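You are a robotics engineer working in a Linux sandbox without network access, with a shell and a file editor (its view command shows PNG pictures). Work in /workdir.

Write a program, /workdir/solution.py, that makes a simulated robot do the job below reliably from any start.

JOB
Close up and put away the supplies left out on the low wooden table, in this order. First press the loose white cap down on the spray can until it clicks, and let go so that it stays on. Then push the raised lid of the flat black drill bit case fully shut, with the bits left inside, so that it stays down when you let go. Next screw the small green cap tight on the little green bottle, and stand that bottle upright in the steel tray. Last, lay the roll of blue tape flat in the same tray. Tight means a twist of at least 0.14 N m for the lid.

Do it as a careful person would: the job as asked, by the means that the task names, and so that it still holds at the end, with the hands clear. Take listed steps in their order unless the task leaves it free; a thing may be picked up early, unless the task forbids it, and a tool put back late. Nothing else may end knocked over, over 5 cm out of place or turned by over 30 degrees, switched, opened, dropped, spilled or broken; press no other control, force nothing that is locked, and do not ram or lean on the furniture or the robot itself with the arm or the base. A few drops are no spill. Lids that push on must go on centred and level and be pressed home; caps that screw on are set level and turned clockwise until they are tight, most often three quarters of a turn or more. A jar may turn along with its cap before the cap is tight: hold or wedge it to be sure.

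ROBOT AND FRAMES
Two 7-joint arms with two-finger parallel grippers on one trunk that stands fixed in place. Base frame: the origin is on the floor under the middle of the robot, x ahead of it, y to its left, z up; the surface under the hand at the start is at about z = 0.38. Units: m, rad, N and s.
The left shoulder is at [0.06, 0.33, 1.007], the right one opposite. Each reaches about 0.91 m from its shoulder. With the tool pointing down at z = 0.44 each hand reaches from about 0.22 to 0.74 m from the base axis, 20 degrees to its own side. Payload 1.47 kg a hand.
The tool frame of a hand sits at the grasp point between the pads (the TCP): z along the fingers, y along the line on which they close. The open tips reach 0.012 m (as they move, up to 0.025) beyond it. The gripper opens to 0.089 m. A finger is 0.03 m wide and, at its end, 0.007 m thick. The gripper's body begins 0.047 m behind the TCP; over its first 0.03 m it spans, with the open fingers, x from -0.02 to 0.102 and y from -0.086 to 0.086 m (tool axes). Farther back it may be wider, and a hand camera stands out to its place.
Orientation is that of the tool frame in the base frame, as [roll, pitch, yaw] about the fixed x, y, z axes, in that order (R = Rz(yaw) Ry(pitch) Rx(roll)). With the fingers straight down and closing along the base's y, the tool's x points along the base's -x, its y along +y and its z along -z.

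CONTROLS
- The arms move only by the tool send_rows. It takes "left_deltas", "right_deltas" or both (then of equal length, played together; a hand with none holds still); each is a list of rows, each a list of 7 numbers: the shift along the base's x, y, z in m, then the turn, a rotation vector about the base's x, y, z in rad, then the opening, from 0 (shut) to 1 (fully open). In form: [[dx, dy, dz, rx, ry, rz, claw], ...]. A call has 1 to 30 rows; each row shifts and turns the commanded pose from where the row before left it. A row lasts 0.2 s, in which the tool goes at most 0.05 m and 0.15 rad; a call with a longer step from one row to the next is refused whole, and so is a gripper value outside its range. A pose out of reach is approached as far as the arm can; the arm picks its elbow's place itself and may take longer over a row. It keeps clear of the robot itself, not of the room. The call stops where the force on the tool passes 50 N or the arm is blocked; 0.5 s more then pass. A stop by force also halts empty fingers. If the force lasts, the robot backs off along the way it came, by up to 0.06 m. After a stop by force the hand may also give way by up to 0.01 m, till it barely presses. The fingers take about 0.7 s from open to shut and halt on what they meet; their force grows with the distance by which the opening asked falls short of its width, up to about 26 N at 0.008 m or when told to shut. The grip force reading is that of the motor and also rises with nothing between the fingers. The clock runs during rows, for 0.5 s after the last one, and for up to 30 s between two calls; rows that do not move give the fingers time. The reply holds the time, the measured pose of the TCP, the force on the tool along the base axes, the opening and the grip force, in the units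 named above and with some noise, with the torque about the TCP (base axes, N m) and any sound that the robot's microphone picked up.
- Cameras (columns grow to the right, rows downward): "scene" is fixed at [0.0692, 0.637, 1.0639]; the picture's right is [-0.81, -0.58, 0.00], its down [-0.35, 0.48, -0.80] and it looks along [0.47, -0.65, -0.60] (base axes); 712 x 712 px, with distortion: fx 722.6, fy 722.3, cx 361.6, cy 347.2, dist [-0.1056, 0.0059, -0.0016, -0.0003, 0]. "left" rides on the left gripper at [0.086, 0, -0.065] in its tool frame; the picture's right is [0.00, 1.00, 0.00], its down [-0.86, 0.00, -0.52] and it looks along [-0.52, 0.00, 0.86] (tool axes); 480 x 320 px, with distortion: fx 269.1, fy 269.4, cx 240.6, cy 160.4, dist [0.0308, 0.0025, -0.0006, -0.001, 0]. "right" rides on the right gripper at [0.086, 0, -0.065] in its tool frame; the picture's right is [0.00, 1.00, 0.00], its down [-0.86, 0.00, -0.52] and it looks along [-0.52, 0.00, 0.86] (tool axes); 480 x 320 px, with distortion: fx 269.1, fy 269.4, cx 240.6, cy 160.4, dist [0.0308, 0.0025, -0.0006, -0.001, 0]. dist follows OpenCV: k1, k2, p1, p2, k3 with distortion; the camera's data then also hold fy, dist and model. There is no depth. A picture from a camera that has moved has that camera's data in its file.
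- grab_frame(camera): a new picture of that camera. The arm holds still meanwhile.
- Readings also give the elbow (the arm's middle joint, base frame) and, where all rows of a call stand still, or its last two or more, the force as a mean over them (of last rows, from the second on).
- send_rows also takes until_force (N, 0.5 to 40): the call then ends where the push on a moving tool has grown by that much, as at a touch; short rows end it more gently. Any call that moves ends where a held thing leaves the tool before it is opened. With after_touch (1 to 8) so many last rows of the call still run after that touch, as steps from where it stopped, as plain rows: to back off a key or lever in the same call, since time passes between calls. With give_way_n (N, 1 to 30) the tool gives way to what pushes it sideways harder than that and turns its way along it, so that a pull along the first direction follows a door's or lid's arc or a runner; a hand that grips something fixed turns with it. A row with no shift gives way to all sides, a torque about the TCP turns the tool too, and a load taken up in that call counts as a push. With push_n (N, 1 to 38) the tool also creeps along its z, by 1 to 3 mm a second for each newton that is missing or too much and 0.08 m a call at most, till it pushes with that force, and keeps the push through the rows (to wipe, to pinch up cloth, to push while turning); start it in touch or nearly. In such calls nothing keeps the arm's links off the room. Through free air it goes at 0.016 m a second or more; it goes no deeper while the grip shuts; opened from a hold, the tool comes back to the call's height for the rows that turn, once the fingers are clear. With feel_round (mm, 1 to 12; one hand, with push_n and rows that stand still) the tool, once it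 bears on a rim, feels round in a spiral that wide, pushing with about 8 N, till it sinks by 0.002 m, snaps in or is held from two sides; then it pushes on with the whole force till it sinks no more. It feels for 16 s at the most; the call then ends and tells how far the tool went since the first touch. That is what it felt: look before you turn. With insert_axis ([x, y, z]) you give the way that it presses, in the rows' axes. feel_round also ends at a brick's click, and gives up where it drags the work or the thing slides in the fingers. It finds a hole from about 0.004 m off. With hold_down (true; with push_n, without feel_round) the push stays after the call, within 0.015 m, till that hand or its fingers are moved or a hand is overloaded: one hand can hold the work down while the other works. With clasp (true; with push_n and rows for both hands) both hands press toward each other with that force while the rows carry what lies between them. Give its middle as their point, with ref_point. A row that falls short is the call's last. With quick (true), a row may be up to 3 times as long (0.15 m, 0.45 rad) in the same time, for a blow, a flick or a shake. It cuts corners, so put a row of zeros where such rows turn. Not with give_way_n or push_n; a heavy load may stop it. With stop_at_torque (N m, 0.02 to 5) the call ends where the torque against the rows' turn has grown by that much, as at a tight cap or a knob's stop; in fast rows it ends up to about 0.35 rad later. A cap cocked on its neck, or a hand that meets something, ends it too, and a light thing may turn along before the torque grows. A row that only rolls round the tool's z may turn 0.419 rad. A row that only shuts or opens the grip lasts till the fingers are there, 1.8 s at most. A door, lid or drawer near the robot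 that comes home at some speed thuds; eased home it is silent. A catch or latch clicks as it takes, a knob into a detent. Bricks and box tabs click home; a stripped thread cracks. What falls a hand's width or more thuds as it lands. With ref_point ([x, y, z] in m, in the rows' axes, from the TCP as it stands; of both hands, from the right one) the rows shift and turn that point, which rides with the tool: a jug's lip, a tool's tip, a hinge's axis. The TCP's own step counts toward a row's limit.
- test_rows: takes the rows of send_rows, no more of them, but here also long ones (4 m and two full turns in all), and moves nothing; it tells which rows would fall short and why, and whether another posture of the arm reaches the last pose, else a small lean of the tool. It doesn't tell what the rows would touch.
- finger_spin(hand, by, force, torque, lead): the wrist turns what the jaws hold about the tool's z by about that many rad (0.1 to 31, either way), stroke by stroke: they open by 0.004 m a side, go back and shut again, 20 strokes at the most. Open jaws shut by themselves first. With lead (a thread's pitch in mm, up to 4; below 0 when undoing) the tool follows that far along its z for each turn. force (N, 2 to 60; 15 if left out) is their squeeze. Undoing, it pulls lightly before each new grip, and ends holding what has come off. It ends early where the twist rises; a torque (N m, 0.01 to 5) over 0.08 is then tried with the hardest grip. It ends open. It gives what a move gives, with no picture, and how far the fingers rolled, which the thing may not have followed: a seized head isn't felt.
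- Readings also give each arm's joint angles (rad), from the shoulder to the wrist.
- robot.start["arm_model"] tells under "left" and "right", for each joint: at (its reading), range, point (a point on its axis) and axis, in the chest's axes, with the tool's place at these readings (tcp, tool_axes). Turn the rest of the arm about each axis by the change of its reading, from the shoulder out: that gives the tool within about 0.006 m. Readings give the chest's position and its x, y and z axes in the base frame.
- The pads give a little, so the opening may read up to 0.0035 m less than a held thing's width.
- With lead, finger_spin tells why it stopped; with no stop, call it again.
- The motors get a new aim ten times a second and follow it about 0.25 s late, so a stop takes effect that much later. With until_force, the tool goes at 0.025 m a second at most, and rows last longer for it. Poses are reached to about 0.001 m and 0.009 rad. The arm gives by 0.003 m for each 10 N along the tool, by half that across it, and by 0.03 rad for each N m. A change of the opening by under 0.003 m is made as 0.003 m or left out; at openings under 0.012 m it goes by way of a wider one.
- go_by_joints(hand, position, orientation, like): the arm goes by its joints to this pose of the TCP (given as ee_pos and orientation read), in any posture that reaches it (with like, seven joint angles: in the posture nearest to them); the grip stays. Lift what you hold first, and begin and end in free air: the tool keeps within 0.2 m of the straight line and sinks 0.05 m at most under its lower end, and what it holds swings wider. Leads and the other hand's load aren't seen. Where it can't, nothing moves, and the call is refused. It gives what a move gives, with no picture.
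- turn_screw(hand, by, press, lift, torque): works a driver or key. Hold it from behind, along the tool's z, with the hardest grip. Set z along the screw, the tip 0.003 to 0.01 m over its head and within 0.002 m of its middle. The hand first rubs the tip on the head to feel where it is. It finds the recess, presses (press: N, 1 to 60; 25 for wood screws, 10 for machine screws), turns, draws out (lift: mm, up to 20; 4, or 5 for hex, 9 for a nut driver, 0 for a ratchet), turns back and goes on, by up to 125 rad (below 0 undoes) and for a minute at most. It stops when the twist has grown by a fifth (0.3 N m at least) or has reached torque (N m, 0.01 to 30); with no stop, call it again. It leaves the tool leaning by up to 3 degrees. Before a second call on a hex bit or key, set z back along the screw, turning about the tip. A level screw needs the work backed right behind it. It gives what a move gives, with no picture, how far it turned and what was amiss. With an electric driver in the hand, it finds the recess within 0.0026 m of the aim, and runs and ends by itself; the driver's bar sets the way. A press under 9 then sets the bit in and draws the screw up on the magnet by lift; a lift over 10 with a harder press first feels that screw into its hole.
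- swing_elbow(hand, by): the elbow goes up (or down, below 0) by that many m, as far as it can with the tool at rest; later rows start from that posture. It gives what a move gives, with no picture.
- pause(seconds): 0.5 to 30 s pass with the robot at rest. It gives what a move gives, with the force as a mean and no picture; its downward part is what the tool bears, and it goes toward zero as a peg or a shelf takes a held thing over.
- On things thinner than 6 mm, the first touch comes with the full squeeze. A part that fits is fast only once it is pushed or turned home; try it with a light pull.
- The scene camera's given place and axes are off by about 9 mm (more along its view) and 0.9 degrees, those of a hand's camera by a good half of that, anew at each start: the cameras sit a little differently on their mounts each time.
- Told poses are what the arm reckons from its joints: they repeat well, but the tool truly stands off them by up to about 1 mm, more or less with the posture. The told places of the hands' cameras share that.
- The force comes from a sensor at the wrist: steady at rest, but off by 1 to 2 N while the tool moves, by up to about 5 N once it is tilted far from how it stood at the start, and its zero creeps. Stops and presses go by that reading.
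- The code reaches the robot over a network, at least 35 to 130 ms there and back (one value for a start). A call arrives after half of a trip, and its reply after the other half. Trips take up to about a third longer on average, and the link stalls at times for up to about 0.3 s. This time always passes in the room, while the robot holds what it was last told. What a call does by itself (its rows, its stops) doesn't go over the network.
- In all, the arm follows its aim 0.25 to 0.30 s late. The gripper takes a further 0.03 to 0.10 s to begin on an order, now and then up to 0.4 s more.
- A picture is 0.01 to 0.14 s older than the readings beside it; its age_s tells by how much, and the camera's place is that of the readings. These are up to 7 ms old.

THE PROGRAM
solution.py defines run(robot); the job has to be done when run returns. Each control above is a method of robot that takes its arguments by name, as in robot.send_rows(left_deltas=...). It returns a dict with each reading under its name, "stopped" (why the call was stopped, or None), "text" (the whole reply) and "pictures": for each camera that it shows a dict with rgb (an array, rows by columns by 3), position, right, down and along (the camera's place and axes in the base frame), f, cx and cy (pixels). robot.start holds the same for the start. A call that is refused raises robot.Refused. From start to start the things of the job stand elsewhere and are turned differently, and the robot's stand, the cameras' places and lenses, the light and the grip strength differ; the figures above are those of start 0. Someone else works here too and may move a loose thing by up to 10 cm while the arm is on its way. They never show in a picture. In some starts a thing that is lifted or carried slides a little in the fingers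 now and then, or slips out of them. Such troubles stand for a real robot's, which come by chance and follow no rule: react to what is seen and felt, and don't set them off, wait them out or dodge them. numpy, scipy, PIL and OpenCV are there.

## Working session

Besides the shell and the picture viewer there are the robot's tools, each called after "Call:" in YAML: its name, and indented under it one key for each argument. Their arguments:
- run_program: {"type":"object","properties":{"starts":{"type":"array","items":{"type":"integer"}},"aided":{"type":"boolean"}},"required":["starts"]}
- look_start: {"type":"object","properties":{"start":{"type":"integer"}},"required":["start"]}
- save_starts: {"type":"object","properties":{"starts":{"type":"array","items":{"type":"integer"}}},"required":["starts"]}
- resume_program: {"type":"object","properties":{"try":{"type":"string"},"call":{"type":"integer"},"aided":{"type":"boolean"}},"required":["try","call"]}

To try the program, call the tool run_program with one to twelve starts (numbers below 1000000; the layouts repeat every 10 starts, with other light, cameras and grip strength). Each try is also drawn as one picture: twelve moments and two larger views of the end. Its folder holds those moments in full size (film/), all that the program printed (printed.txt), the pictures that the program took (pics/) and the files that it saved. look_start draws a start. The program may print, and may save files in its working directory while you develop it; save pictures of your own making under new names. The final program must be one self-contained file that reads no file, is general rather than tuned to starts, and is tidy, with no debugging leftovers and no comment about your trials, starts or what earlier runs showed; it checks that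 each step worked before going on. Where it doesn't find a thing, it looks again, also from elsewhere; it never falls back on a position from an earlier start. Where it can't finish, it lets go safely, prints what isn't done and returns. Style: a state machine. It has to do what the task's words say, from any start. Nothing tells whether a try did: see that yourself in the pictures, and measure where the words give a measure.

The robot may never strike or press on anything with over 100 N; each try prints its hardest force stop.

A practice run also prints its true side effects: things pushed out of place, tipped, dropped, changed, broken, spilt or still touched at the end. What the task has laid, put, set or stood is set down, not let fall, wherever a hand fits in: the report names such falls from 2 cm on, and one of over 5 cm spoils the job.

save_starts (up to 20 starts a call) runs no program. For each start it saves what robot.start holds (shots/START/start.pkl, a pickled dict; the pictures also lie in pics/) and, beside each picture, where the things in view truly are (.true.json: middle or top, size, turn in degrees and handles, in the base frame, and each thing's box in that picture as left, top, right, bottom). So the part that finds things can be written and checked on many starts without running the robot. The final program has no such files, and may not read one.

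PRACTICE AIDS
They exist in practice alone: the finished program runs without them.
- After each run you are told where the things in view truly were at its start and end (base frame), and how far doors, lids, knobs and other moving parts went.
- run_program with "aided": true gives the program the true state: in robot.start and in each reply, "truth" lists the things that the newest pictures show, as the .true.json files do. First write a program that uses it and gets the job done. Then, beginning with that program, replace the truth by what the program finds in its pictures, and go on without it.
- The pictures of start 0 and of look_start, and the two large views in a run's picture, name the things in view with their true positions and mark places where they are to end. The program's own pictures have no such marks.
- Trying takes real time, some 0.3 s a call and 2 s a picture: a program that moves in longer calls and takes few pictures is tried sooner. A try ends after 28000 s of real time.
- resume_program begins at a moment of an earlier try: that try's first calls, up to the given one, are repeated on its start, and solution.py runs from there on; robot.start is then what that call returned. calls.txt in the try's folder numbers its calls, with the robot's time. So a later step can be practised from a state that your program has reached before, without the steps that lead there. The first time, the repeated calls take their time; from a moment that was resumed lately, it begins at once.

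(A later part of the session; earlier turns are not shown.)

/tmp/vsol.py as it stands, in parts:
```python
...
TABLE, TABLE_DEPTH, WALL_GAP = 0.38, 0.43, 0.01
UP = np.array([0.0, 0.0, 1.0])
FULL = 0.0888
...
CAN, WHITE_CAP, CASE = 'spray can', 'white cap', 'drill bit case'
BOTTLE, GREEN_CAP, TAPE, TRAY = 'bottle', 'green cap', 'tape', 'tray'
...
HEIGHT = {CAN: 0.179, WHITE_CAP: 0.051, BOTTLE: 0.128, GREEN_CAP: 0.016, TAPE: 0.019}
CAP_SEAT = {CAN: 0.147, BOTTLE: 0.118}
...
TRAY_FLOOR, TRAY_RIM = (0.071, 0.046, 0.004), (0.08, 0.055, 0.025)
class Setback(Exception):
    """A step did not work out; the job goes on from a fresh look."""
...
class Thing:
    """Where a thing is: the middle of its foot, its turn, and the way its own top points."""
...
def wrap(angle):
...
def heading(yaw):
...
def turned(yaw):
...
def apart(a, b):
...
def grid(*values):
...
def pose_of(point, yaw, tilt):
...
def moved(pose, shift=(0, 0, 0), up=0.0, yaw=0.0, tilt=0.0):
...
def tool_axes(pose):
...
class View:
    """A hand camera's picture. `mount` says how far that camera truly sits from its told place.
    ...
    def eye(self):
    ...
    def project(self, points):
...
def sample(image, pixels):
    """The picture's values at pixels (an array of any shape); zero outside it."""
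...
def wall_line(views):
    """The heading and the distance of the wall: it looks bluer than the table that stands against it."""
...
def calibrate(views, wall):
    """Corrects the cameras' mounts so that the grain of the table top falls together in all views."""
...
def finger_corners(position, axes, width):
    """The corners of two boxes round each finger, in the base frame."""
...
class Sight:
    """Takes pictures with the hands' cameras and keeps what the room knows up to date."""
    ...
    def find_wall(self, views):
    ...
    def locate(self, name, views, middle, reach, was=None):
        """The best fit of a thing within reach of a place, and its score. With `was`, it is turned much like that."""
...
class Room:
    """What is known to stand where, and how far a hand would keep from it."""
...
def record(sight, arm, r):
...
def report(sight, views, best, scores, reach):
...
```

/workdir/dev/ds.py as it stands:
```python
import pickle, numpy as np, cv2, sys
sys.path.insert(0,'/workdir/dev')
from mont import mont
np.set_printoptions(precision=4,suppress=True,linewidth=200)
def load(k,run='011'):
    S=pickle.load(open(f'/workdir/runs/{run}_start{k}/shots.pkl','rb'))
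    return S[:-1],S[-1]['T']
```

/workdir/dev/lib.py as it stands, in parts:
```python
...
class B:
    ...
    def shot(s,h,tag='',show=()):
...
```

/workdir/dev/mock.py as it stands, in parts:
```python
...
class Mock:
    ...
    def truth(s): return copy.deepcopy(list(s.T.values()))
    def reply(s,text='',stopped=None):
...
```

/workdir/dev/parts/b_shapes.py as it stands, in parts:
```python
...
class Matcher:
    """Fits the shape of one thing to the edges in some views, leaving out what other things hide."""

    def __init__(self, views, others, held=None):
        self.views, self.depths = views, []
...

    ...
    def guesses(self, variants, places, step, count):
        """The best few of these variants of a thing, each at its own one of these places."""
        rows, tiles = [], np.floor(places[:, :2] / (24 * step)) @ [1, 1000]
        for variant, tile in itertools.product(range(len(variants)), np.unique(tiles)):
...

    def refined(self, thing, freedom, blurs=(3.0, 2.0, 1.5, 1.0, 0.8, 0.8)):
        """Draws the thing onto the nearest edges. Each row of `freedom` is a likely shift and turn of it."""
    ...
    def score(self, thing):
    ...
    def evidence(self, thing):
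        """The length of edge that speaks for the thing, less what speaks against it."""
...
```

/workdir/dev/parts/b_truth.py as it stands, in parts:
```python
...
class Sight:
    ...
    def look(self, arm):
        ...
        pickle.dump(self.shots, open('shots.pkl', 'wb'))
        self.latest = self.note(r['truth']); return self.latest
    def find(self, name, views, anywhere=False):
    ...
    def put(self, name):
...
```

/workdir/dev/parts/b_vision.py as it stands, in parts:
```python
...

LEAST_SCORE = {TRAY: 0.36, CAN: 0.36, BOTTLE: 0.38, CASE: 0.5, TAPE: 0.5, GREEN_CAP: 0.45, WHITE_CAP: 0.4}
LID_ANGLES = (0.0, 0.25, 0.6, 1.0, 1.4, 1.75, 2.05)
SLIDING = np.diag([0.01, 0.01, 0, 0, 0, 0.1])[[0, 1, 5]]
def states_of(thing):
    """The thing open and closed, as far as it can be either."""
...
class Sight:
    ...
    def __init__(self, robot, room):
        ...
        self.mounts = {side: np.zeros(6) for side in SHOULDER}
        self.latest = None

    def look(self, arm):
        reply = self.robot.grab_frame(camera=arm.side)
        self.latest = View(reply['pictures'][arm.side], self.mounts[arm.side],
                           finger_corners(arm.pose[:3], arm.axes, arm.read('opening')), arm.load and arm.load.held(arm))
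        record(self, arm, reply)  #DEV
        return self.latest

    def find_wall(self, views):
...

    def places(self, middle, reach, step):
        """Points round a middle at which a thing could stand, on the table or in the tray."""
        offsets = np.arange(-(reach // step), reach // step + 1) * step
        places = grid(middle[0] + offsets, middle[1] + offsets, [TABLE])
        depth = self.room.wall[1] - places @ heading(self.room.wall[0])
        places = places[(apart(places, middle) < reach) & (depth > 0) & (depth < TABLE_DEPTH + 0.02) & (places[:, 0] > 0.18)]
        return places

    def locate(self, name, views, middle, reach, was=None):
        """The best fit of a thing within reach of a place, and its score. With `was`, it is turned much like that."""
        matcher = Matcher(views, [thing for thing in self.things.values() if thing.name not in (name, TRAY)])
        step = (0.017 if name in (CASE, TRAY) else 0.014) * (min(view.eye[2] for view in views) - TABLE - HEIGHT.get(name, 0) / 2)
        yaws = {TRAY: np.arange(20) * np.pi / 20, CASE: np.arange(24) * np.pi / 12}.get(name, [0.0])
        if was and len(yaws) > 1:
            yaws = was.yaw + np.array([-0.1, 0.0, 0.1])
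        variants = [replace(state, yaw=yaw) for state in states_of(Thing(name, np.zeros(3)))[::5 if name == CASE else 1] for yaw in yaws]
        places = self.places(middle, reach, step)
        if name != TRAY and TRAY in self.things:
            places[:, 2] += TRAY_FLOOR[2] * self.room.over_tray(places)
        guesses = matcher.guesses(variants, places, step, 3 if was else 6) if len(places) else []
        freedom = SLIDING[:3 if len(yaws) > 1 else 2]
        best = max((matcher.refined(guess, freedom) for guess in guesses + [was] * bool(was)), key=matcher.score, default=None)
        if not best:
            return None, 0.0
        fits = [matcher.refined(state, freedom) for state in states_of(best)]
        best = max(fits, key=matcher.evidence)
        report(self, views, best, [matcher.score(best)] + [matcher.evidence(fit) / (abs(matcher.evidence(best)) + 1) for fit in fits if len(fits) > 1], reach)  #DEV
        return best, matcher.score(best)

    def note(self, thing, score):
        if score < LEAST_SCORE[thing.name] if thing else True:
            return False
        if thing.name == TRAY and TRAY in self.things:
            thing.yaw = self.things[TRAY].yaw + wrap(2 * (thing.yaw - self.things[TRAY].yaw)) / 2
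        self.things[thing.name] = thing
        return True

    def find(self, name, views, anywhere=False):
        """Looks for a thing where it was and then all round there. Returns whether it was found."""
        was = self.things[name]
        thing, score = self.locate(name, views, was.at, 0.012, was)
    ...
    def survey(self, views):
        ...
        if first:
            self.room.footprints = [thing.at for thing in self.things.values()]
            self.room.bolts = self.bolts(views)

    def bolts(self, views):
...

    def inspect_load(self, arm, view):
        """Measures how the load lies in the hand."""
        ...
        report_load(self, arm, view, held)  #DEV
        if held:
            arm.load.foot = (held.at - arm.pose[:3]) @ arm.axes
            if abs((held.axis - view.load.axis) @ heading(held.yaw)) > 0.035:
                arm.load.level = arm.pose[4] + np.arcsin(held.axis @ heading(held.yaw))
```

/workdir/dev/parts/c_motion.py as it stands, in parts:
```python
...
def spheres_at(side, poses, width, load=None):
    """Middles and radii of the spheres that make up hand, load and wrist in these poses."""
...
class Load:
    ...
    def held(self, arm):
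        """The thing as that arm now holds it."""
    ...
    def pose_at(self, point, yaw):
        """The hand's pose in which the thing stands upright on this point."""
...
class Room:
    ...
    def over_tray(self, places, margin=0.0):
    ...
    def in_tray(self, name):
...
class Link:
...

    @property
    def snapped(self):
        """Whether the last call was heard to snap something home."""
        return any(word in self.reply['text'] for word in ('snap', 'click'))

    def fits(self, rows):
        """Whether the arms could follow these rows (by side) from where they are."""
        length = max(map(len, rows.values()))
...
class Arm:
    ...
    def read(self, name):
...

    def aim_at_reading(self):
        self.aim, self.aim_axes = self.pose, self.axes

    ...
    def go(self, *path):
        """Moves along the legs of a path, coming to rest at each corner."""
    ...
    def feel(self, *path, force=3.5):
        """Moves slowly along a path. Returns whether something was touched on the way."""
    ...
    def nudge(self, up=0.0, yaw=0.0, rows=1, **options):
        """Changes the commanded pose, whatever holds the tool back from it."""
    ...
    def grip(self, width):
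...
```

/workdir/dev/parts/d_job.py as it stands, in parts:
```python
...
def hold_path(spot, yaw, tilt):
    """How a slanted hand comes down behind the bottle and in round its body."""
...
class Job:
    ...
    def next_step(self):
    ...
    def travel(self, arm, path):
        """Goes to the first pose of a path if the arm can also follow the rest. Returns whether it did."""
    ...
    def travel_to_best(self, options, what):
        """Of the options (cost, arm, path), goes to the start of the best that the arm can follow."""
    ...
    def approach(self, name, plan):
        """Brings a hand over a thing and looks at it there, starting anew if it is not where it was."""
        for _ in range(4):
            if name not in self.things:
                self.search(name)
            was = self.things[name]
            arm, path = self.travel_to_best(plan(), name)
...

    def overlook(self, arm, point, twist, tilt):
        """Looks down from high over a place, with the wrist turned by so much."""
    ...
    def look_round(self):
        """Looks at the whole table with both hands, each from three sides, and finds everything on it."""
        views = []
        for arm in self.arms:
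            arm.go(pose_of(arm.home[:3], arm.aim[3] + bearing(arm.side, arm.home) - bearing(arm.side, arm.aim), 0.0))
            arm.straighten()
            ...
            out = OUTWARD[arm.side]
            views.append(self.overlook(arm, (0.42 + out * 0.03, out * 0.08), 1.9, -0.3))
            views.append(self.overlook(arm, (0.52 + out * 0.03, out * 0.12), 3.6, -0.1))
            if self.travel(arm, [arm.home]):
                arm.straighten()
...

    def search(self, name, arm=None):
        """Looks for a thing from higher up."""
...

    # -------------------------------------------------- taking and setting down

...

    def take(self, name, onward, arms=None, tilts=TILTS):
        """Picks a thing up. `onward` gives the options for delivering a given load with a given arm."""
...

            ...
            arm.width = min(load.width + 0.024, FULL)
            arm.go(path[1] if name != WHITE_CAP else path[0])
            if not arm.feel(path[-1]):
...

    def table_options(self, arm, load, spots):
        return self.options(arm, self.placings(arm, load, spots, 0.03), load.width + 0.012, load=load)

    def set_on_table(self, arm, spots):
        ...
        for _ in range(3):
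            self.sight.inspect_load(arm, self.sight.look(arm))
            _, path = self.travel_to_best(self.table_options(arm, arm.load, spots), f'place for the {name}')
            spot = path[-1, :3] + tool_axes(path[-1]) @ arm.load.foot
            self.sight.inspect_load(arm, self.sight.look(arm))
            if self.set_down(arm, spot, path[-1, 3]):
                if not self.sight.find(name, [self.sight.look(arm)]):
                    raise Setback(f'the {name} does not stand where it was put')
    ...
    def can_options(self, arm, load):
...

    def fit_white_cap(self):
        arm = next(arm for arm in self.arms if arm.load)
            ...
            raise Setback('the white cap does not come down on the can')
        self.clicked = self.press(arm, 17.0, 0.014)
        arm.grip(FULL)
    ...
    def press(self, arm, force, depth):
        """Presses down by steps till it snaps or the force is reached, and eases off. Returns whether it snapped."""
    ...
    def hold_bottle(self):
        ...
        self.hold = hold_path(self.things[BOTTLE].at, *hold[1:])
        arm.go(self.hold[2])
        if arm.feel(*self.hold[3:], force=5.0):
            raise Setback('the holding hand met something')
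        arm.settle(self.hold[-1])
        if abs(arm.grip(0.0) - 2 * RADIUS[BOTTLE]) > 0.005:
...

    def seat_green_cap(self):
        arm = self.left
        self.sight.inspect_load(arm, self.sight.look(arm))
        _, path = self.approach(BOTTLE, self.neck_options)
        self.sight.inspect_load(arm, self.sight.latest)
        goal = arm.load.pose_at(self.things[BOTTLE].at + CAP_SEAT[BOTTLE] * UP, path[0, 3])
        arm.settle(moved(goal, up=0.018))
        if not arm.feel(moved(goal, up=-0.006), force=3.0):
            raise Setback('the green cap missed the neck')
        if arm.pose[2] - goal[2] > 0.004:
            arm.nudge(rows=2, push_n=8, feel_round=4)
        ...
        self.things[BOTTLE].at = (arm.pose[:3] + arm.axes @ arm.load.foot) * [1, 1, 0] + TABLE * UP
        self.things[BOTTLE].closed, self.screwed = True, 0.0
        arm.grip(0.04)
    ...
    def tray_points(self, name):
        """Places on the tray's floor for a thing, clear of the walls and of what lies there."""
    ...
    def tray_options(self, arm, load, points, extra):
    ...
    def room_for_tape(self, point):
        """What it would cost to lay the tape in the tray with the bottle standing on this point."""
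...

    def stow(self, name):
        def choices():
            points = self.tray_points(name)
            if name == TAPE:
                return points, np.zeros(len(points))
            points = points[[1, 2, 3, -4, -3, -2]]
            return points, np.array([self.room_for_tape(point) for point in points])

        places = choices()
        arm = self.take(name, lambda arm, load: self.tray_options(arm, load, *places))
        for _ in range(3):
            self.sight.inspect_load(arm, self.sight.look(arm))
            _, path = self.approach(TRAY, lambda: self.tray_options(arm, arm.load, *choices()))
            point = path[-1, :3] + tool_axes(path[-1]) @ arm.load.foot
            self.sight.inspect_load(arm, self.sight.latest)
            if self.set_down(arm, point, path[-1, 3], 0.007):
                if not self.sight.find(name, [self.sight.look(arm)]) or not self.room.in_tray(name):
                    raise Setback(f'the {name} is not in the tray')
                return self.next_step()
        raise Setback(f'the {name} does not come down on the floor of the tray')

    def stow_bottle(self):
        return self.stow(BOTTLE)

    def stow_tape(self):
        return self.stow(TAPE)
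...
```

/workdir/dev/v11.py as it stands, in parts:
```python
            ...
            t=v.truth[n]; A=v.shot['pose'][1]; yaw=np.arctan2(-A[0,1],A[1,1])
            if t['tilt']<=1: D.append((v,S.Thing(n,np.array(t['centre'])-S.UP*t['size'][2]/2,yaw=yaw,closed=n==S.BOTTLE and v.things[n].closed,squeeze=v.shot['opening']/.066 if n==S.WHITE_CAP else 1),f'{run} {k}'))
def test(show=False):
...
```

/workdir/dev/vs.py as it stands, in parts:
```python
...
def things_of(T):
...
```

```bash
cd /workdir/dev; cat > v12.py <<'E'
"""moved things: false local scores, wide search"""
from vs import *
from dataclasses import replace
import collections, multiprocessing as mp
cv2.setNumThreads(1); S.report=lambda *a:None
def one(run):
    rng=np.random.default_rng(0); R=[]
    V,M,T,wall=job(run)
    for k,v in enumerate(V):
        if k<6: continue
        tcp=np.array(v.shot['pose'][0]); held=v.shot.get('load')
        c=[n for n,t in v.things.items() if n!=held and n in v.truth and S.apart(t.at,tcp)<(.075 if n in(S.TRAY,S.CASE) else .03) and not(held==S.BOTTLE and n==S.GREEN_CAP)]
        if held and held in v.truth:
            t=v.truth[held]; A=v.shot['pose'][1]
            v.load=S.Thing(held,np.array(t['centre'])-S.UP*t['size'][2]/2,yaw=np.arctan2(-A[0,1],A[1,1]),closed=held==S.BOTTLE and v.things[held].closed)
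        for n in c:
            room=S.Room(); room.wall=wall; room.things.update({a:b for a,b in v.things.items() if a!=held}); s=S.Sight(None,room)
            t=v.things[n]; key=n+(' low' if tcp[2]-t.at[2]-S.HEIGHT.get(n,.02)<.025 else '')
            true=s.locate(n,[v],t.at,.012,t)[1]
            if true<.3: continue
            fs=[]
            for j in range(3):
                was=replace(t,at=t.at+S.heading(np.array(rng.uniform(0,7)))*rng.uniform(.025,.07))
                th,sc=s.locate(n,[v],was.at,.012,was)
                fs.append(sc if S.apart(th.at,t.at)>.004 else 0)
            t0=time.time(); e=0
            if 'low' not in key: th,sc=s.locate(n,[v],was.at,.14); e=1000*S.apart(th.at,t.at)
            R.append((key,true,max(fs),e,time.time()-t0,f'{run} {k}'))
    return R
with mp.Pool(2) as P: R=sum(P.map(one,JOBS[:12]),[])
for k in sorted({r[0] for r in R}):
    r=np.array([x[1:5] for x in R if x[0]==k]); print(f'{k:16s} n {len(r):3d} true min/10 {np.percentile(r[:,0],[0,10]).round(2)} false 50/90/max {np.percentile(r[:,1],[50,90,100]).round(2)} wide bad {(r[:,2]>4).sum()} time {r[:,3].mean():.1f}',[x[5] for x in R if x[0]==k and x[3]>4])
E
time python3 v12.py 2>&1 | head -40
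```

```text
bottle           n  56 true min/10 [0.48 0.57] false 50/90/max [0.14 0.2  0.34] wide bad 0 time 0.3 []
bottle low       n  23 true min/10 [0.55 0.64] false 50/90/max [0.1  0.17 0.28] wide bad 0 time 0.0 []
drill bit case   n  26 true min/10 [0.39 0.52] false 50/90/max [0.33 0.37 0.42] wide bad 1 time 2.7 ['021_start26 22']
green cap        n  11 true min/10 [0.72 0.72] false 50/90/max [0.11 0.13 0.14] wide bad 0 time 0.2 []
green cap low    n  11 true min/10 [0.65 0.67] false 50/90/max [0.12 0.17 0.19] wide bad 0 time 0.0 []
spray can        n  28 true min/10 [0.46 0.5 ] false 50/90/max [0.11 0.14 0.14] wide bad 0 time 0.2 []
tape             n  24 true min/10 [0.62 0.7 ] false 50/90/max [0.08 0.18 0.21] wide bad 0 time 0.2 []
tape low         n  12 true min/10 [0.75 0.76] false 50/90/max [0.17 0.19 0.23] wide bad 0 time 0.0 []
tray             n  44 true min/10 [0.49 0.55] false 50/90/max [0.22 0.31 0.44] wide bad 0 time 1.8 []
white cap        n  15 true min/10 [0.46 0.49] false 50/90/max [0.12 0.19 0.25] wide bad 0 time 0.2 []
white cap low    n  15 true min/10 [0.38 0.4 ] false 50/90/max [0.14 0.18 0.21] wide bad 0 time 0.0 []
real	2m43.092s
user	5m6.664s
sys	0m1.469s
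```

```bash
cd /workdir/dev; cat mock.py | head -150; cat mk.sh
```

```text
"""kinematic mock for planner tests"""
import numpy as np, pickle, sys, io, contextlib, copy, time, importlib.util, os
from scipy.spatial.transform import Rotation as Rot
sys.path.insert(0,'/workdir/dev')
src=''.join(open('/workdir/dev/parts/'+f).read() for f in('a_head.py','b_truth.py','c_motion.py','d_job.py','z_dev.py')).replace("pickle.dump(self.shots, open('shots.pkl', 'wb'))","pass")
open('/tmp/mocksol.py','w').write(src) if __name__=='__main__' else None
sys.path.insert(0,'/tmp'); import mocksol as S
from ds import load
A=-0.579; n=np.array([np.cos(A),np.sin(A)]); t=np.array([-n[1],n[0]])
LAY=[load(k) for k in range(10)]
LAY=[(T,{s['cam']:s['pose'] for s in Sh if s['tag']=='start'}) for Sh,T in LAY]
SIZE={'spray can':(.033,.179),'wcap':(.033,.051),'empty oil bottle':(.022,.128),'gcap':(.014,.016),'insulating tape':(.031,.019)}
class Refused(Exception): pass
def layout(seed):
    rng=np.random.default_rng(seed); T,poses=copy.deepcopy(LAY[seed%10])
    if seed<10: return T,poses
    piv=np.array(T['drill bit case lid']['pivot'][:2]); wall=0.614+(piv-[0.538,0.06])@n
    def put(nm,s,d): T[nm]['centre'][:2]=list(n*(wall-d)+t*(piv@t+s))
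    def ok():
        r=S.Room(); sg=S.Sight.__new__(S.Sight); sg.room=r; sg.T={}; sg.first=False; sg.note(list(T.values())); sg.survey([])
        for nm in (S.CAN,S.WHITE_CAP,S.BOTTLE,S.GREEN_CAP,S.TAPE):
            p=r.things[nm].at
            if r.free_radius(p[None],[nm])[0]<S.RADIUS[nm]+0.015: return False
            if not(0.055<wall-p[:2]@n<0.40 and (p[:2]-piv)@t<0.23): return False
        tr=r.things[S.TRAY]; pts=tr.at+S.grid([-.08,-.04,0,.04,.08],[-.055,0,.055],[0])@S.turned(tr.yaw).T
        return r.free_radius(pts,[S.TRAY]).min()>-0.012 and min(b.distance(pts+[0,0,.01]).min() for b in S.blocks_of(r.things[S.CASE]))>0.01 and 0.1<wall-tr.at[:2]@n<0.40
    T0=copy.deepcopy(T)
    while True:
        T.update(copy.deepcopy(T0))
        if seed%20<10:
            put('spray can',rng.uniform(-.43,-.03),rng.uniform(.06,.21)); put('empty oil bottle',rng.uniform(.03,.23),rng.uniform(.06,.17))
            put('insulating tape',rng.uniform(-.08,.06),rng.uniform(.29,.39)); put('parts tray',rng.uniform(-.23,-.1),rng.uniform(.19,.39)); T['parts tray']['yaw']=rng.uniform(-180,180)
        else:
            nm=rng.choice(list(SIZE)+['parts tray']); a=rng.uniform(0,6.28); T[nm]['centre'][:2]=list(np.array(T[nm]['centre'][:2])+rng.uniform(.04,.1)*np.array([np.cos(a),np.sin(a)]))
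        with contextlib.redirect_stdout(io.StringIO()):
            if ok(): return T,poses
class Mock:
    Refused=Refused
    def __init__(s,seed):
        s.T,poses=layout(seed); s.cmd={h:[np.array(poses[h][0]),poses[h][1]] for h in('left','right')}; s.open={h:.0888 for h in s.cmd}; s.held={h:None for h in s.cmd}; s.t=0; s.calls=0
        s.model=pickle.load(open(f'/workdir/shots/{seed%10}/start.pkl','rb'))['arm_model']; s.chain={h:S.Chain(h,s.model[h],[0,0,1.007]) for h in s.cmd}; s.q={h:s.chain[h].rest.copy() for h in s.cmd}; s.cmd={h:[s.chain[h].tcp,np.diag([-1,1,-1.])] for h in s.cmd}
        s.thread=0; s.twist=0; s.F={h:0 for h in s.cmd}; s.pen={h:0 for h in s.cmd}; s.snapped=False
        s.start=s.reply(); s.start['truth']=s.truth(); s.start['pictures']={}; s.start['arm_model']=s.model; s.start['chest position']=[0,0,1.007]
    def truth(s): return copy.deepcopy(list(s.T.values()))
    def reply(s,text='',stopped=None):
        r=dict(text=text,stopped=stopped,time=round(s.t,1))
        for h,(p,R) in s.cmd.items():
            r.update({h+'_ee_pos':(p+[0,0,s.pen[h]]).round(4).tolist(),h+'_orientation':Rot.from_matrix(R).as_euler('xyz').round(3).tolist(),h+'_contact_force':[0,0,s.pen[h]*1700],h+'_torque':[0,0,s.twist],h+'_opening':s.open[h],h+'_joint angles':s.q[h].round(3).tolist()})
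        return r
    def grab_frame(s,camera): return dict(pictures={camera:None},truth=s.truth())
    def go_by_joints(s,hand,position,orientation,like):
        c=s.chain[hand]; dev=max(np.linalg.norm(c.forward(q)[0]-position) for q in np.linspace(s.q[hand],like,9))
        if dev>0.06: print('  setback (note) swing dev %.3f'%dev)
        s.q[hand]=np.array(like); s.cmd[hand]=[np.array(position),Rot.from_euler('xyz',orientation).as_matrix()]; s.t+=2; return s.reply()
    def test_rows(s,**k): return dict(text='ok')
    def foot(s,nm): return np.array([*s.T[nm]['centre'][:2],s.T[nm]['foot_top_z'][0]])
    def setfoot(s,nm,f):
        H=SIZE[nm][1]; s.T[nm]['centre']=[f[0],f[1],f[2]+H/2]; s.T[nm]['foot_top_z']=[f[2],f[2]+H]
    def support(s,nm,f):
        if nm=='wcap' and S.apart(f,s.foot('spray can'))<.01: return .527
        if nm=='gcap' and S.apart(f,s.foot('empty oil bottle'))<.01: return .498
        return .384 if S.apart(f,s.T['parts tray']['centre'])<.06 else .38
    def send_rows(s,until_force=None,stop_at_torque=None,push_n=None,feel_round=None,**k):
        (key,rows),=k.items(); h=key[:-7]; s.calls+=1; s.t+=.5; text=''
        for r in rows:
            assert np.linalg.norm(r[:3])<=.05 and np.linalg.norm(r[3:6])<=.15 and 0<=r[6]<=1,r
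            s.t+=.2; p,R=s.cmd[h]; p=p+r[:3]; R=Rot.from_rotvec(r[3:6]).as_matrix()@R; s.cmd[h]=[p,R]; w=r[6]*.0888
            c=s.chain[h]
            for fr in (.25,.33,.5,1,1):
                x,Q,P,A=c.forward(s.q[h]); e=np.append(p-x,.3*Rot.from_matrix(R@Q.T).as_rotvec())*fr; J=np.hstack([np.cross(A,x-P),.3*A])
                s.q[h]=s.q[h]+J@np.linalg.solve(J.T@J+1e-4*np.eye(6),e)
            if c.margins(s.q[h]).min()<0: print('  LIMIT setback',h,s.q[h]); s.q[h]=np.clip(s.q[h],*c.limits)
            if s.held[h] and w>s.open[h]: s.held[h]=None; s.twist=0
            if not s.held[h]:
                s.open[h]=w
                if w==0:
                    for nm,(rad,H) in SIZE.items():
                        f=s.foot(nm); tip=p+.018*R[:,2]
                        if S.apart(tip,f)<.012 and f[2]<tip[2]<f[2]+H:
                            s.held[h]=(nm,(f-p)@R); s.open[h]=.022 if nm=='empty oil bottle' and tip[2]-f[2]>.1 else 2*rad
                            if nm=='empty oil bottle' and tip[2]-f[2]>.1 and s.thread>0: s.open[h]=.028
                            if nm=='empty oil bottle' or nm=='gcap' and s.thread>0 and s.held['right']: 
                                if s.thread>0 and h=='left' and s.held['right']: continue
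                            if nm=='gcap' and s.thread>0 and not s.held['right']: s.held[h]=('empty oil bottle',(s.foot('empty oil bottle')-p)@R)
                    if s.held['right'] and h=='left' and S.apart(p,s.foot('gcap'))<.005 and s.foot('gcap')[2]>.49: s.held[h]=('gcap',(s.foot('gcap')-p)@R); s.open[h]=.028
            pen=0
            if s.held[h]:
                nm,off=s.held[h]; f=p+R@off; z=s.support(nm,f); pen=max(0,z-f[2]); f[2]+=pen
                if nm=='gcap' and z>.49 and f[2]<.5 and r[5]<-.02:
                    s.thread-=r[5]; s.twist=max(0,(s.thread-4.1)*.4); pen=0
                    if stop_at_torque and s.twist>stop_at_torque: return s.reply('stopped','torque')
                if nm=='empty oil bottle' and s.thread>0: s.setfoot('gcap',f+[0,0,.116])
                s.setfoot(nm,f)
                if nm=='wcap' and z>.5 and pen>.007 and not s.snapped: s.snapped=True; text='heard: snap'
            elif w==0 and S.apart(p,s.T['drill bit case']['centre'])<.065:
                low=p[2]+.0243*R[2,2]-.015*abs(R[2,0]); pen=max(0,.4055-low)
                if pen: s.T['drill bit case lid']['now']=0
            s.pen[h]=pen
            if pen and until_force: s.cmd[h][0]=p+[0,0,pen]; s.pen[h]=0; return s.reply('stopped',"row's line")
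        return s.reply(text)
def one(seed):
    o=io.StringIO(); t0=time.process_time()
    with contextlib.redirect_stdout(o):
        m=Mock(seed)
        try: S.run(m)
        except BaseException:
            import traceback; print(traceback.format_exc())
    txt=o.getvalue(); open(f'/tmp/mock{seed}.txt','w').write(txt)
    L=txt.split('\n'); costs=[l.split('cost')[1].split()[0]+('r'+l.split()[-1] if 'rank' in l else '') for l in L if ' cost ' in l]
    return f"{seed} {'DONE' if 'job is done' in txt else 'FAIL'} t={m.t:.0f} calls={m.calls} cpu={time.process_time()-t0:.0f} {' '.join(costs)} "+' | '.join(l.strip() for l in L if 'setback' in l)[:200]+(txt[-500:] if 'Traceback' in txt else '')
if __name__=='__main__':
    from multiprocessing import Pool
    with Pool(2) as p:
        for r in p.imap(one,range(int(sys.argv[1]),int(sys.argv[2]))): print(r,flush=True)
# mock summary
OMP_NUM_THREADS=1 python3 mock.py $1 $2 2>&1 | sed -E 's/ [0-9]+\.[0-9]+(r[0-9]+)?//g; s/setback \(note\) swing dev//' | cut -c1-130 | head -60
```

```bash
cd /workdir/dev; python3 - <<'E'
p='parts/b_vision.py'; s=open(p).read()
def rep(a,b):
    global s
    assert s.count(a)==1,(s.count(a),a)
    s=s.replace(a,b)
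rep("LEAST_SCORE = {TRAY: 0.36, CAN: 0.36, BOTTLE: 0.38, CASE: 0.5, TAPE: 0.5, GREEN_CAP: 0.45, WHITE_CAP: 0.4}",
"""# What a fit has to score where the thing was last seen; elsewhere it needs STRANGE more.
LEAST_SCORE = {TRAY: 0.42, CAN: 0.33, BOTTLE: 0.36, CASE: 0.44, TAPE: 0.48, GREEN_CAP: 0.42, WHITE_CAP: 0.3}
STRANGE = 0.07
BODY_OF = {WHITE_CAP: CAN, GREEN_CAP: BOTTLE}""")
i=s.index("    def places("); j=s.index("    def inspect_load")
s=s[:i]+'''    def places(self, middle, reach, step):
        """Points of the table top round a middle."""
        offsets = np.arange(-(reach // step), reach // step + 1) * step
        places = grid(middle[0] + offsets, middle[1] + offsets, [TABLE])
        depth = self.room.wall[1] - places @ heading(self.room.wall[0])
        return places[(apart(places, middle) < reach) & (depth > 0) & (depth < TABLE_DEPTH + 0.02) & (places[:, 0] > 0.18)]

    def locate(self, name, views, middle, reach, was=None):
        """The best fit of a thing within reach of a place, and by how much it scores over the least.

        With `was`, the thing is taken to be turned much like that.
        """
        matcher = Matcher(views, [thing for thing in self.things.values() if thing.name not in (name, TRAY)])
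        distance = min(view.eye[2] for view in views) - TABLE - HEIGHT.get(name, 0) / 2
        step = (0.017 if name in (CASE, TRAY) else 0.014) * max(distance, 0.08)
        yaws = {TRAY: np.arange(20) * np.pi / 20, CASE: np.arange(24) * np.pi / 12}.get(name, [0.0])
        if was and len(yaws) > 1:
            yaws = was.yaw + np.array([-0.1, 0.0, 0.1])
        states = states_of(Thing(name, np.zeros(3)))[::5 if name == CASE else 1]
        places = self.places(middle, reach, step)
        if name != TRAY and TRAY in self.things:
            places[:, 2] += TRAY_FLOOR[2] * self.room.over_tray(places)
        guesses = matcher.guesses([replace(state, yaw=yaw) for state in states for yaw in yaws], places, step, 3 if was else 6)
        guesses += [was] if was else []
        if not guesses:
            return None, -1.0
        freedom = SLIDING[:3 if len(yaws) > 1 else 2]
        best = max((matcher.refined(guess, freedom) for guess in guesses), key=matcher.score)
        fits = [matcher.refined(state, freedom) for state in states_of(best)]
        best = max(fits, key=matcher.evidence)
        report(self, views, best, [matcher.score(best)] + [matcher.evidence(fit) / (abs(matcher.evidence(best)) + 1) for fit in fits if len(fits) > 1], reach)  #DEV
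        return best, matcher.score(best) - LEAST_SCORE[name] - (0.0 if was else STRANGE)

    def note(self, thing):
        """Keeps where a thing is. The tray looks the same either way round, so it keeps the nearer turn."""
        if thing.name == TRAY and TRAY in self.things:
            thing.yaw = self.things[TRAY].yaw + wrap(2 * (thing.yaw - self.things[TRAY].yaw)) / 2
        self.things[thing.name] = thing

    def confirm(self, name, view):
        """Whether a thing is still where it was, give or take a little; its place is made more exact."""
        was = self.things[name]
        thing, margin = self.locate(name, [view], was.at, 0.008, was)
        if margin < 0 or apart(thing.at, was.at) > 0.006:
            return False
        self.note(replace(was, at=thing.at, yaw=thing.yaw))
        return True

    def find(self, name, views, anywhere=False):
        """Looks for a thing where it was and then all round there. Returns whether it was found."""
        was = self.things[name]
        fits = [self.locate(name, views, was.at, 0.012, was)]
        if anywhere or fits[0][1] < STRANGE:
            fits.append(self.locate(name, views, was.at, 0.15))
        thing, margin = max(fits, key=lambda fit: fit[1])
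        if margin > 0:
            self.note(thing)
        return margin > 0

    def survey(self, views):
        """Finds everything on the table anew. A cap that is nowhere else has to be seen on its can or bottle."""
        first = not self.room.footprints
        if first:
            calibrate(views, self.room.wall)
            self.room.wall = wall_line(views) or self.room.wall
        for name in set(self.things) - {TRAY}:
            del self.things[name]
        missing = []
        for name in LEAST_SCORE:
            body = self.things.get(BODY_OF.get(name))
            thing, margin = self.locate(name, views, (0.45, 0.0), 0.65)
            if margin > (0.15 if body and body.closed else 0.0):
                self.note(thing)
                if body:
                    body.closed = False
            elif not (body and body.closed):
                missing.append(name)
        if missing:
            raise Setback(f'the {missing[0]} is not to be seen')
        if first:
            self.room.footprints = [thing.at for thing in self.things.values()]
        self.room.bolts = self.bolts(views) if first else self.room.bolts

    def bolts(self, views):
        """Places along a long wall of the tray, in its own frame, where small parts break up the straight edges."""
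        tray, along = self.things[TRAY], np.arange(-0.058, 0.0581, 0.002)
        local = np.array([[grid(along, [side * y], [0.012]) for y in (0.042, 0.024)] for side in (-1, 1)])
        rough, seen = 0.0, 1e-6
        for view in views:
            pixels = view.project(tray.at + local @ turned(tray.yaw).T)
            grey, clear = sample(view.tints, pixels)[..., 0], sample(view.clear, pixels).min(-1, keepdims=True)
            rough, seen = rough + clear * np.tanh(np.abs(np.gradient(grey, axis=-1)) / 0.1), seen + clear
        excess = cv2.blur(-np.diff(rough / seen, axis=1)[:, 0], (7, 1))
        side = np.clip(excess, 0, None).sum(1).argmax()
        print('    bolts', np.clip(excess, 0, None).sum(1), excess.max(1))  #DEV
        return list(local[side, 0, ::5][excess[side, ::5] > max(0.35 * excess.max(), 0.1)] * [1, 1, 0])

'''+s[j:]
rep("""            self.room.footprints = [thing.at for thing in self.things.values()]
        self.room.bolts = self.bolts(views) if first else self.room.bolts
""","""            self.room.footprints = [thing.at for thing in self.things.values()]
            self.room.bolts = self.bolts(views)
""")
rep("        self.latest = None\n","")
rep("""        self.latest = View(reply['pictures'][arm.side], self.mounts[arm.side],
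                           finger_corners(arm.pose[:3], arm.axes, arm.read('opening')), arm.load and arm.load.held(arm))
        record(self, arm, reply)  #DEV
        return self.latest
""","""        fingers = finger_corners(arm.pose[:3], arm.axes, arm.read('opening'))
        view = View(reply['pictures'][arm.side], self.mounts[arm.side], fingers, arm.load and arm.load.held(arm))
        record(self, arm, reply)  #DEV
        if arm.load:
            self.inspect_load(arm, view)
        return view
""")
rep("""    def look(self, arm):
""","""    def look(self, arm):
        \"\"\"A new view from this hand. If it holds something, that is measured again too.\"\"\"
""")
rep("""        if held:
            arm.load.foot = (held.at - arm.pose[:3]) @ arm.axes
            if abs((held.axis - view.load.axis) @ heading(held.yaw)) > 0.035:
                arm.load.level = arm.pose[4] + np.arcsin(held.axis @ heading(held.yaw))
""","""        if held:
            arm.load.foot = (held.at - arm.pose[:3]) @ arm.axes
            if abs((held.axis - view.load.axis) @ heading(held.yaw)) > 0.035:
                arm.load.level = arm.pose[4] + np.arcsin(held.axis @ heading(held.yaw))
            view.load = held
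""")
open(p,'w').write(s)

p='parts/b_shapes.py'; s=open(p).read()
rep("        rows, tiles = [], np.floor(places[:, :2] / (24 * step)) @ [1, 1000]","        rows, tiles = [np.zeros((0, 5))], np.floor(places[:, :2] / (24 * step)) @ [1, 1000]")
rep("def __init__(self, views, others, held=None):","def __init__(self, views, others, held=False):")
open(p,'w').write(s)

p='parts/b_truth.py'; s=open(p).read()
rep("self.latest = self.note(r['truth']); return self.latest","view = self.note(r['truth'])\n        if arm.load: self.inspect_load(arm, view)\n        return view\n    def confirm(self, name, view):\n        was = self.room.things[name]\n        return self.find(name, [view]) and apart(was.at, self.room.things[name].at) < 0.006")
open(p,'w').write(s)

p='parts/d_job.py'; s=open(p).read()
rep("""            if name not in self.things:
                self.search(name)
            was""","""            was""")
i=s.index("    def search(self"); j=s.index("    # -------------------------------------------------- taking")
s=s[:i]+'''    def search(self, name, arm):
        """Looks for a thing from higher up, from one side after another."""
        start, views = arm.aim, []
        for ahead, turn in ((0.0, 0.0), (0.09, 0.0), (0.03, 1.2), (0.03, -1.2), (-0.08, 0.0)):
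            if self.travel(arm, [moved(start, ahead * heading(start[3]), up=0.72 - start[2], yaw=turn)]):
                views.append(self.sight.look(arm))
                if self.sight.find(name, views, anywhere=True):
                    return
        raise Setback(f'the {name} is not to be seen')

    def close_in(self, arm, name, poses, force=3.5):
        """Feels its way through poses toward a thing. Returns whether the way was free and the thing stayed put."""
        start = self.things[name].at
        for pose in poses:
            touched = arm.feel(moved(pose, self.things[name].at - start), force=force)
            if touched or not self.sight.confirm(name, self.sight.look(arm)):
                return False
        return True

'''+s[j:]
rep("""            views.append(self.overlook(arm, (0.42 + out * 0.03, out * 0.08), 1.9, -0.3))
            views.append(self.overlook(arm, (0.52 + out * 0.03, out * 0.12), 3.6, -0.1))
""","""            views.append(self.overlook(arm, (0.42 + out * 0.03, out * (0.08 + aside / 4)), 1.9 - aside, -0.3))
            views.append(self.overlook(arm, (0.52 + out * 0.03, out * (0.12 - aside / 4)), 3.6 - aside, -0.1))
""")
rep("""        views = []
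        for arm in self.arms:
            arm.go(pose_of(arm.home""","""        views, aside = [], 0.2 * (self.setbacks % 3)
        for arm in self.arms:
            arm.go(pose_of(arm.home""")
i=s.index("            arm.go(path[1] if name != WHITE_CAP"); j=s.index("    def table_options")
s=s[:i]+'''            if self.close_in(arm, name, path[1::2]):
                arm.settle(load.pose_at(self.things[name].at, path[-1, 3]))
                width = arm.grip(0.0)
                if -0.2 * load.width - 0.002 < width - load.width < 0.008:
                    arm.load = replace(load, width=width, closed=self.things.pop(name).closed)
                    arm.go(moved(arm.aim, up=0.025))
                    self.sight.look(arm)
                    return arm
                arm.grip(load.width + 0.024)
            arm.go(moved(arm.aim, up=path[0, 2] - arm.aim[2]))
        raise Setback(f'the {name} cannot be gripped')

    def lower(self, arm, point, yaw, clearance, base=None):
        """Lowers the load on a point, which may lie on another thing. Returns whether something bore it."""
        arm.settle(arm.load.pose_at(point + clearance * UP, yaw))
        view = self.sight.look(arm)
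        if base:
            was = self.things[base].at
            if not self.sight.confirm(base, view):
                return False
            point = point + self.things[base].at - was
        arm.settle(arm.load.pose_at(point + clearance * UP, yaw))
        touched = arm.feel(arm.load.pose_at(point - 0.012 * UP, yaw), force=3.0)
        if abs(arm.foot[2] - point[2]) > 0.003:
            self.sight.look(arm)
        print('    lowered', touched, 'height %.1f' % (1000 * (arm.foot[2] - point[2])))  #DEV
        return touched

    def set_down(self, arm, path, opening, base=None):
        """Sets the load down at the end of a path, lets go and draws back. Returns whether it came down there."""
        load = arm.load
        point = path[-1, :3] + tool_axes(path[-1]) @ load.foot
        point[2] = TABLE + (TRAY_FLOOR[2] if base else 0.0)
        touched = self.lower(arm, point, path[-1, 3], 0.03, base)
        tips = spheres_at(arm.side, arm.pose, load.width)[0][:, 2].min() - 0.004
        if not touched or min(arm.foot[2], tips) - point[2] > 0.005:
            arm.go(moved(arm.aim, up=max(0.0, path[0, 2] - arm.aim[2])))
            return False
        self.things[load.name] = Thing(load.name, np.append(arm.foot[:2], point[2]), closed=load.closed)
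        arm.grip(load.width + opening)
        arm.go(moved(arm.aim, up=0.07))
        arm.grip(FULL)
        return True

'''+s[j:]
rep("""            self.sight.inspect_load(arm, self.sight.look(arm))
            _, path = self.travel_to_best(self.table_options(arm, arm.load, spots), f'place for the {name}')
            spot = path[-1, :3] + tool_axes(path[-1]) @ arm.load.foot
            self.sight.inspect_load(arm, self.sight.look(arm))
            if self.set_down(arm, spot, path[-1, 3]):
""","""            _, path = self.travel_to_best(self.table_options(arm, arm.load, spots), f'place for the {name}')
            if self.set_down(arm, path, 0.012):
""")
i=s.index("    def fit_white_cap"); j=s.index("        self.clicked = self.press(arm, 17.0")
s=s[:i]+'''    def put_on(self, arm, body, plan, clearance, settle):
        """Lowers the cap in hand till it sits on its can or bottle; `settle` helps it if it stays too high."""
        name = arm.load.name
        for _ in range(3):
            _, path = self.approach(body, plan)
            seat = TABLE + CAP_SEAT[body]
            if self.lower(arm, np.append(self.things[body].at[:2], seat), path[0, 3], clearance, body):
                if settle(arm.foot[2] - seat):
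                    return
            arm.go(moved(arm.aim, up=max(0.0, path[0, 2] - arm.aim[2])))
        raise Setback(f'the {name} does not come down on the {body}')

    def fit_white_cap(self):
        arm = next(arm for arm in self.arms if arm.load)
        self.put_on(arm, CAN, lambda: self.can_options(arm, arm.load), 0.04, lambda height: abs(height) < 0.009)
'''+s[j:]
rep("""        arm.go(self.hold[2])
        if arm.feel(*self.hold[3:], force=5.0):
            raise Setback('the holding hand met something')
""","""        if not self.close_in(arm, BOTTLE, self.hold[2:4], 5.0):
            raise Setback('the holding hand does not get to the bottle')
        self.hold = hold_path(self.things[BOTTLE].at, *hold[1:])
        if arm.feel(self.hold[-1], force=5.0):
            raise Setback('the holding hand met something')
""")
i=s.index("    def seat_green_cap"); j=s.index("        self.things[BOTTLE].closed, self.screwed = True, 0.0")
s=s[:i]+'''    def seat_green_cap(self):
        def settle(height):
            if 0.004 < height < 0.014:
                arm.nudge(rows=2, push_n=8, feel_round=4)
            return abs(arm.foot[2] - TABLE - CAP_SEAT[BOTTLE]) < 0.004

        arm = self.left
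        self.put_on(arm, BOTTLE, self.neck_options, 0.02, settle)
        self.things[BOTTLE].at = np.append(arm.foot[:2], TABLE)
'''+s[j:]
i=s.index("    def stow(self"); j=s.index("    def stow_bottle")
s=s[:i]+'''    def stow(self, name):
        def choices():
            points = self.tray_points(name)
            if name == TAPE:
                extra = np.zeros(len(points))
            else:
                points = points[[1, 2, 3, -4, -3, -2]]
                extra = np.array([self.room_for_tape(point) for point in points])
            return points, extra + sum(30 * np.exp(-apart(points, point) / 0.008) for point in blocked)

        blocked = []
        places = choices()
        arm = self.take(name, lambda arm, load: self.tray_options(arm, load, *places))
        for _ in range(3):
            _, path = self.approach(TRAY, lambda: self.tray_options(arm, arm.load, *choices()))
            if self.set_down(arm, path, 0.007, TRAY):
                view = self.sight.look(arm)
                self.sight.find(TRAY, [view])
                if not self.sight.find(name, [view]) or not self.room.in_tray(name):
                    raise Setback(f'the {name} is not in the tray')
                return self.next_step()
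            blocked.append(arm.foot)
        raise Setback(f'the {name} does not come down on the floor of the tray')

'''+s[j:]
open(p,'w').write(s)

p='parts/c_motion.py'; s=open(p).read()
rep('''    def aim_at_reading(self):
        self.aim, self''','''    @property
    def foot(self):
        """Where the middle of the load's foot is."""
        return self.load.held(self).at

    def aim_at_reading(self):
        self.aim, self''')
open(p,'w').write(s)
E
grep -n "latest\|inspect_load" parts/d_job.py; sh mk.sh 0 10; sed -i 's/s,v,b,sc,re): out.append(.*/s,v,b,sc,re): out.append("%s %.2f%s (%.1f %.1f)"%(b.name[:3],sc[0],"/%.2f"%sorted(sc[1:])[-2] if len(sc)>1 else "",*(1000*(b.at-TH[b.name].at)[:2]))+"C"*b.closed)/' v6.py
```

```text
0 DONE t=286 calls=170 cpu=17 
1 DONE t=293 calls=173 cpu=10 
2 DONE t=288 calls=172 cpu=9 
3 DONE t=306 calls=176 cpu=14 
4 DONE t=302 calls=180 cpu=10 
5 DONE t=283 calls=160 cpu=10 
6 DONE t=290 calls=174 cpu=10 
7 DONE t=287 calls=171 cpu=12 
8 DONE t=278 calls=163 cpu=9 
9 DONE t=296 calls=169 cpu=9 sed: -e expression #1, char 100: unknown option to 's'
```

```bash
cd /workdir/dev; cat > v6.py <<'E'
from vs import *
import multiprocessing as mp
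cv2.setNumThreads(1)
def one(r):
    V,M,T,wall=load(r); V=V[2:8] if '022' in r else V[:6]; out=[r[4:]]; S.print=lambda *a: out.append('bolts %s %s'%(np.round(a[1],1),np.round(a[2],2))) if 'bolts' in a[0] else None
    room=S.Room(); sg=S.Sight(None,room); t=time.time(); TH=things_of(T)
    def rp(s,v,b,sc,re): out.append('%s %.2f%s %.1f'%(b.name[:3],sc[0],'/%.2f'%sorted(sc[1:])[-2] if len(sc)>1 else '',1000*S.apart(b.at,TH[b.name].at))+'C'*b.closed)
    S.report=rp
    try: sg.find_wall(V[:2]); sg.survey(V)
    except S.Setback as e: out.append(str(e))
    flip=np.cos(room.things[S.TRAY].yaw-TH[S.TRAY].yaw)
    return ' '.join(out)+' '+' '.join('%.0f%s'%(b[0]*flip*1000,'' if b[1]*flip>0 else '!') for b in room.bolts)+' %.0fs'%(time.time()-t)
with mp.Pool(2) as P:
    for o in P.imap(one,[f'022_start{k}' for k in range(12)] if len(sys.argv)<2 else sys.argv[1:]): print(o,flush=True)
E
OMP_NUM_THREADS=1 python3 v6.py 2>&1 | head -30; sh build.sh vision
```

```text
start0 tra 0.57 1.1 spr 0.60/0.59 1.6 bot 0.48/0.98 3.4C dri 0.77/0.50 1.3 tap 0.84 1.2 gre 0.78 0.8 whi 0.73 0.8 bolts [ 2.8 14.2] [0.21 0.79] 2 12 22 32 44s
start1 tra 0.57 2.0 spr 0.61/0.30 2.9 bot 0.74/0.69 2.2 dri 0.77/0.46 1.2 tap 0.85 0.8 gre 0.78 0.2 whi 0.66 2.6 bolts [ 6.  14.9] [0.41 0.74] -38 -28 12 22 46s
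start2 tra 0.61 0.7 spr 0.63/0.47 0.8 bot 0.65/0.77 1.5 dri 0.75/0.63 0.9 tap 0.88 0.7 gre 0.79 1.3 whi 0.66 0.7 bolts [16.1  4.4] [0.56 0.47] 58 18 8 -2 -32 -42 -52 47s
start3 tra 0.57 1.1 spr 0.59/0.43 0.7 bot 0.69/0.73 3.0 dri 0.72/0.68 1.2 tap 0.88 1.0 gre 0.79 1.7 whi 0.55 1.4 bolts [15.7  2.2] [0.58 0.13] 58 18 8 -2 -32 -42 -52 45s
start4 tra 0.60 0.6 spr 0.60/0.48 1.6 bot 0.71/0.66 1.6 dri 0.73/0.64 1.0 tap 0.88 0.6 gre 0.78 1.5 whi 0.59 0.4 bolts [14.1  5.9] [0.52 0.25] 28 18 8 -2 -22 -32 -42 -52 47s
start5 tra 0.64 1.0 spr 0.67/0.45 0.8 bot 0.67/0.83 1.6 dri 0.76/0.64 0.5 tap 0.88 0.4 gre 0.79 0.6 whi 0.65 2.1 bolts [ 1.1 19.2] [0.15 0.81] -48 -38 -28 2 12 22 47s
start6 tra 0.66 0.7 spr 0.65/0.34 1.3 bot 0.70/0.73 2.4 dri 0.75/0.54 1.1 tap 0.86 0.8 gre 0.77 2.7 whi 0.70 0.5 bolts [12.  2.] [0.51 0.12] 18 8 -2 -32 -42 46s
start7 tra 0.59 0.7 spr 0.57/0.24 0.8 bot 0.56/0.56 1.8 dri 0.71/0.62 0.5 tap 0.88 1.4 gre 0.80 1.4 whi 0.57 1.6 bolts [ 1.2 15.5] [0.15 0.81] -38 -28 12 22 46s
start8 tra 0.59 0.6 spr 0.62/0.69 0.6 bot 0.71/0.96 1.1 dri 0.78/0.65 0.4 tap 0.86 0.2 gre 0.78 0.1 whi 0.62 1.1 bolts [ 2.7 18.9] [0.37 0.77] -48 -38 -28 2 12 22 49s
start9 tra 0.62 0.7 spr 0.58/0.30 0.7 bot 0.69/0.82 0.8 dri 0.76/0.57 0.2 tap 0.88 0.5 gre 0.79 0.7 whi 0.57 0.8 bolts [17.4  2.7] [0.72 0.23] 28 18 8 -2 -22 -32 -42 47s
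start10 tra 0.60 0.9 spr 0.58/0.59 2.7 bot 0.63/0.76 1.1 dri 0.75/0.50 0.6 tap 0.87 0.8 gre 0.78 1.9 whi 0.63 1.6 bolts [16.8  3.1] [0.7  0.32] 28 18 8 -22 -32 -52 48s
start11 tra 0.64 0.6 spr 0.66/0.40 1.4 bot 0.75/0.74 1.0 dri 0.76/0.51 0.4 tap 0.88 0.5 gre 0.77 0.7 whi 0.67 1.5 bolts [ 2.  17.2] [0.26 0.79] -38 -28 2 12 22 48s
```

```bash
cd /workdir/dev; python3 - <<'E'
p='parts/b_vision.py'; s=open(p).read()
def rep(a,b):
    global s
    assert s.count(a)==1,(s.count(a),a)
    s=s.replace(a,b)
rep('''        self.things[thing.name] = thing

    def confirm''','''        self.things[thing.name] = thing
        for cap, body in BODY_OF.items():
            if cap in self.things and body in self.things:
                self.things[body].closed = False

    def confirm''')
rep('''                self.note(thing)
                if body:
                    body.closed = False
''','''                self.note(thing)
''')
rep('''"""Keeps where a thing is. The tray looks the same either way round, so it keeps the nearer turn."""''','''"""Keeps where a thing is. The tray, alike either way round, keeps the nearer turn; a cap lying about is not on."""''')
open(p,'w').write(s)
E
sh build.sh vision
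cat > see.sh <<'E'
# outliers in what was seen
cd /workdir/runs; for d in $1_start*; do echo "== $d"; python3 - $d/log.txt <<'P'
import sys,re,numpy as np
st='';mins={}
for i,l in enumerate(open(sys.argv[1]),1):
    if l[0]!=' ': st=l.strip()
    m=re.search(r'SEE (.*) reach (\S+) .*?\[(0\.\d*|-0\.\d*).*?\] err \[(.*)\]',re.sub(r'(reach \S+) \[.*?\]',r'\1',l))
    if m:
        e=np.array(m[4].split(),float)
        if np.hypot(*e)>(3.5 if m[2]=='0.65' else 2.5) and not(st=='check' and 'cap' in m[1]) or m[2]=='0.15': print(i,st,l.strip()[:150])
    m=re.search(r'HELD .*\[(.*)\] lean (.*) true \[(.*)\]',l)
    if m:
        a,b=np.array(m[1].split(),float),np.array(m[3].split(),float)
        if np.abs(a-b).max()>2.2 or np.abs(b).max()>3 and not('bottle' in l and st=='stage bottle' and -7<b[2]<-3 and abs(b[0])<3): print(i,st,l.strip())
    if re.search('setback|unseen|MOVED|leant|not done|is done|lowered False',l) or 'lowered' in l and abs(float(l.split()[-1]))>2.5: print(i,st,l.strip()[:200])
P
done
E
```

```text
(no output)
```

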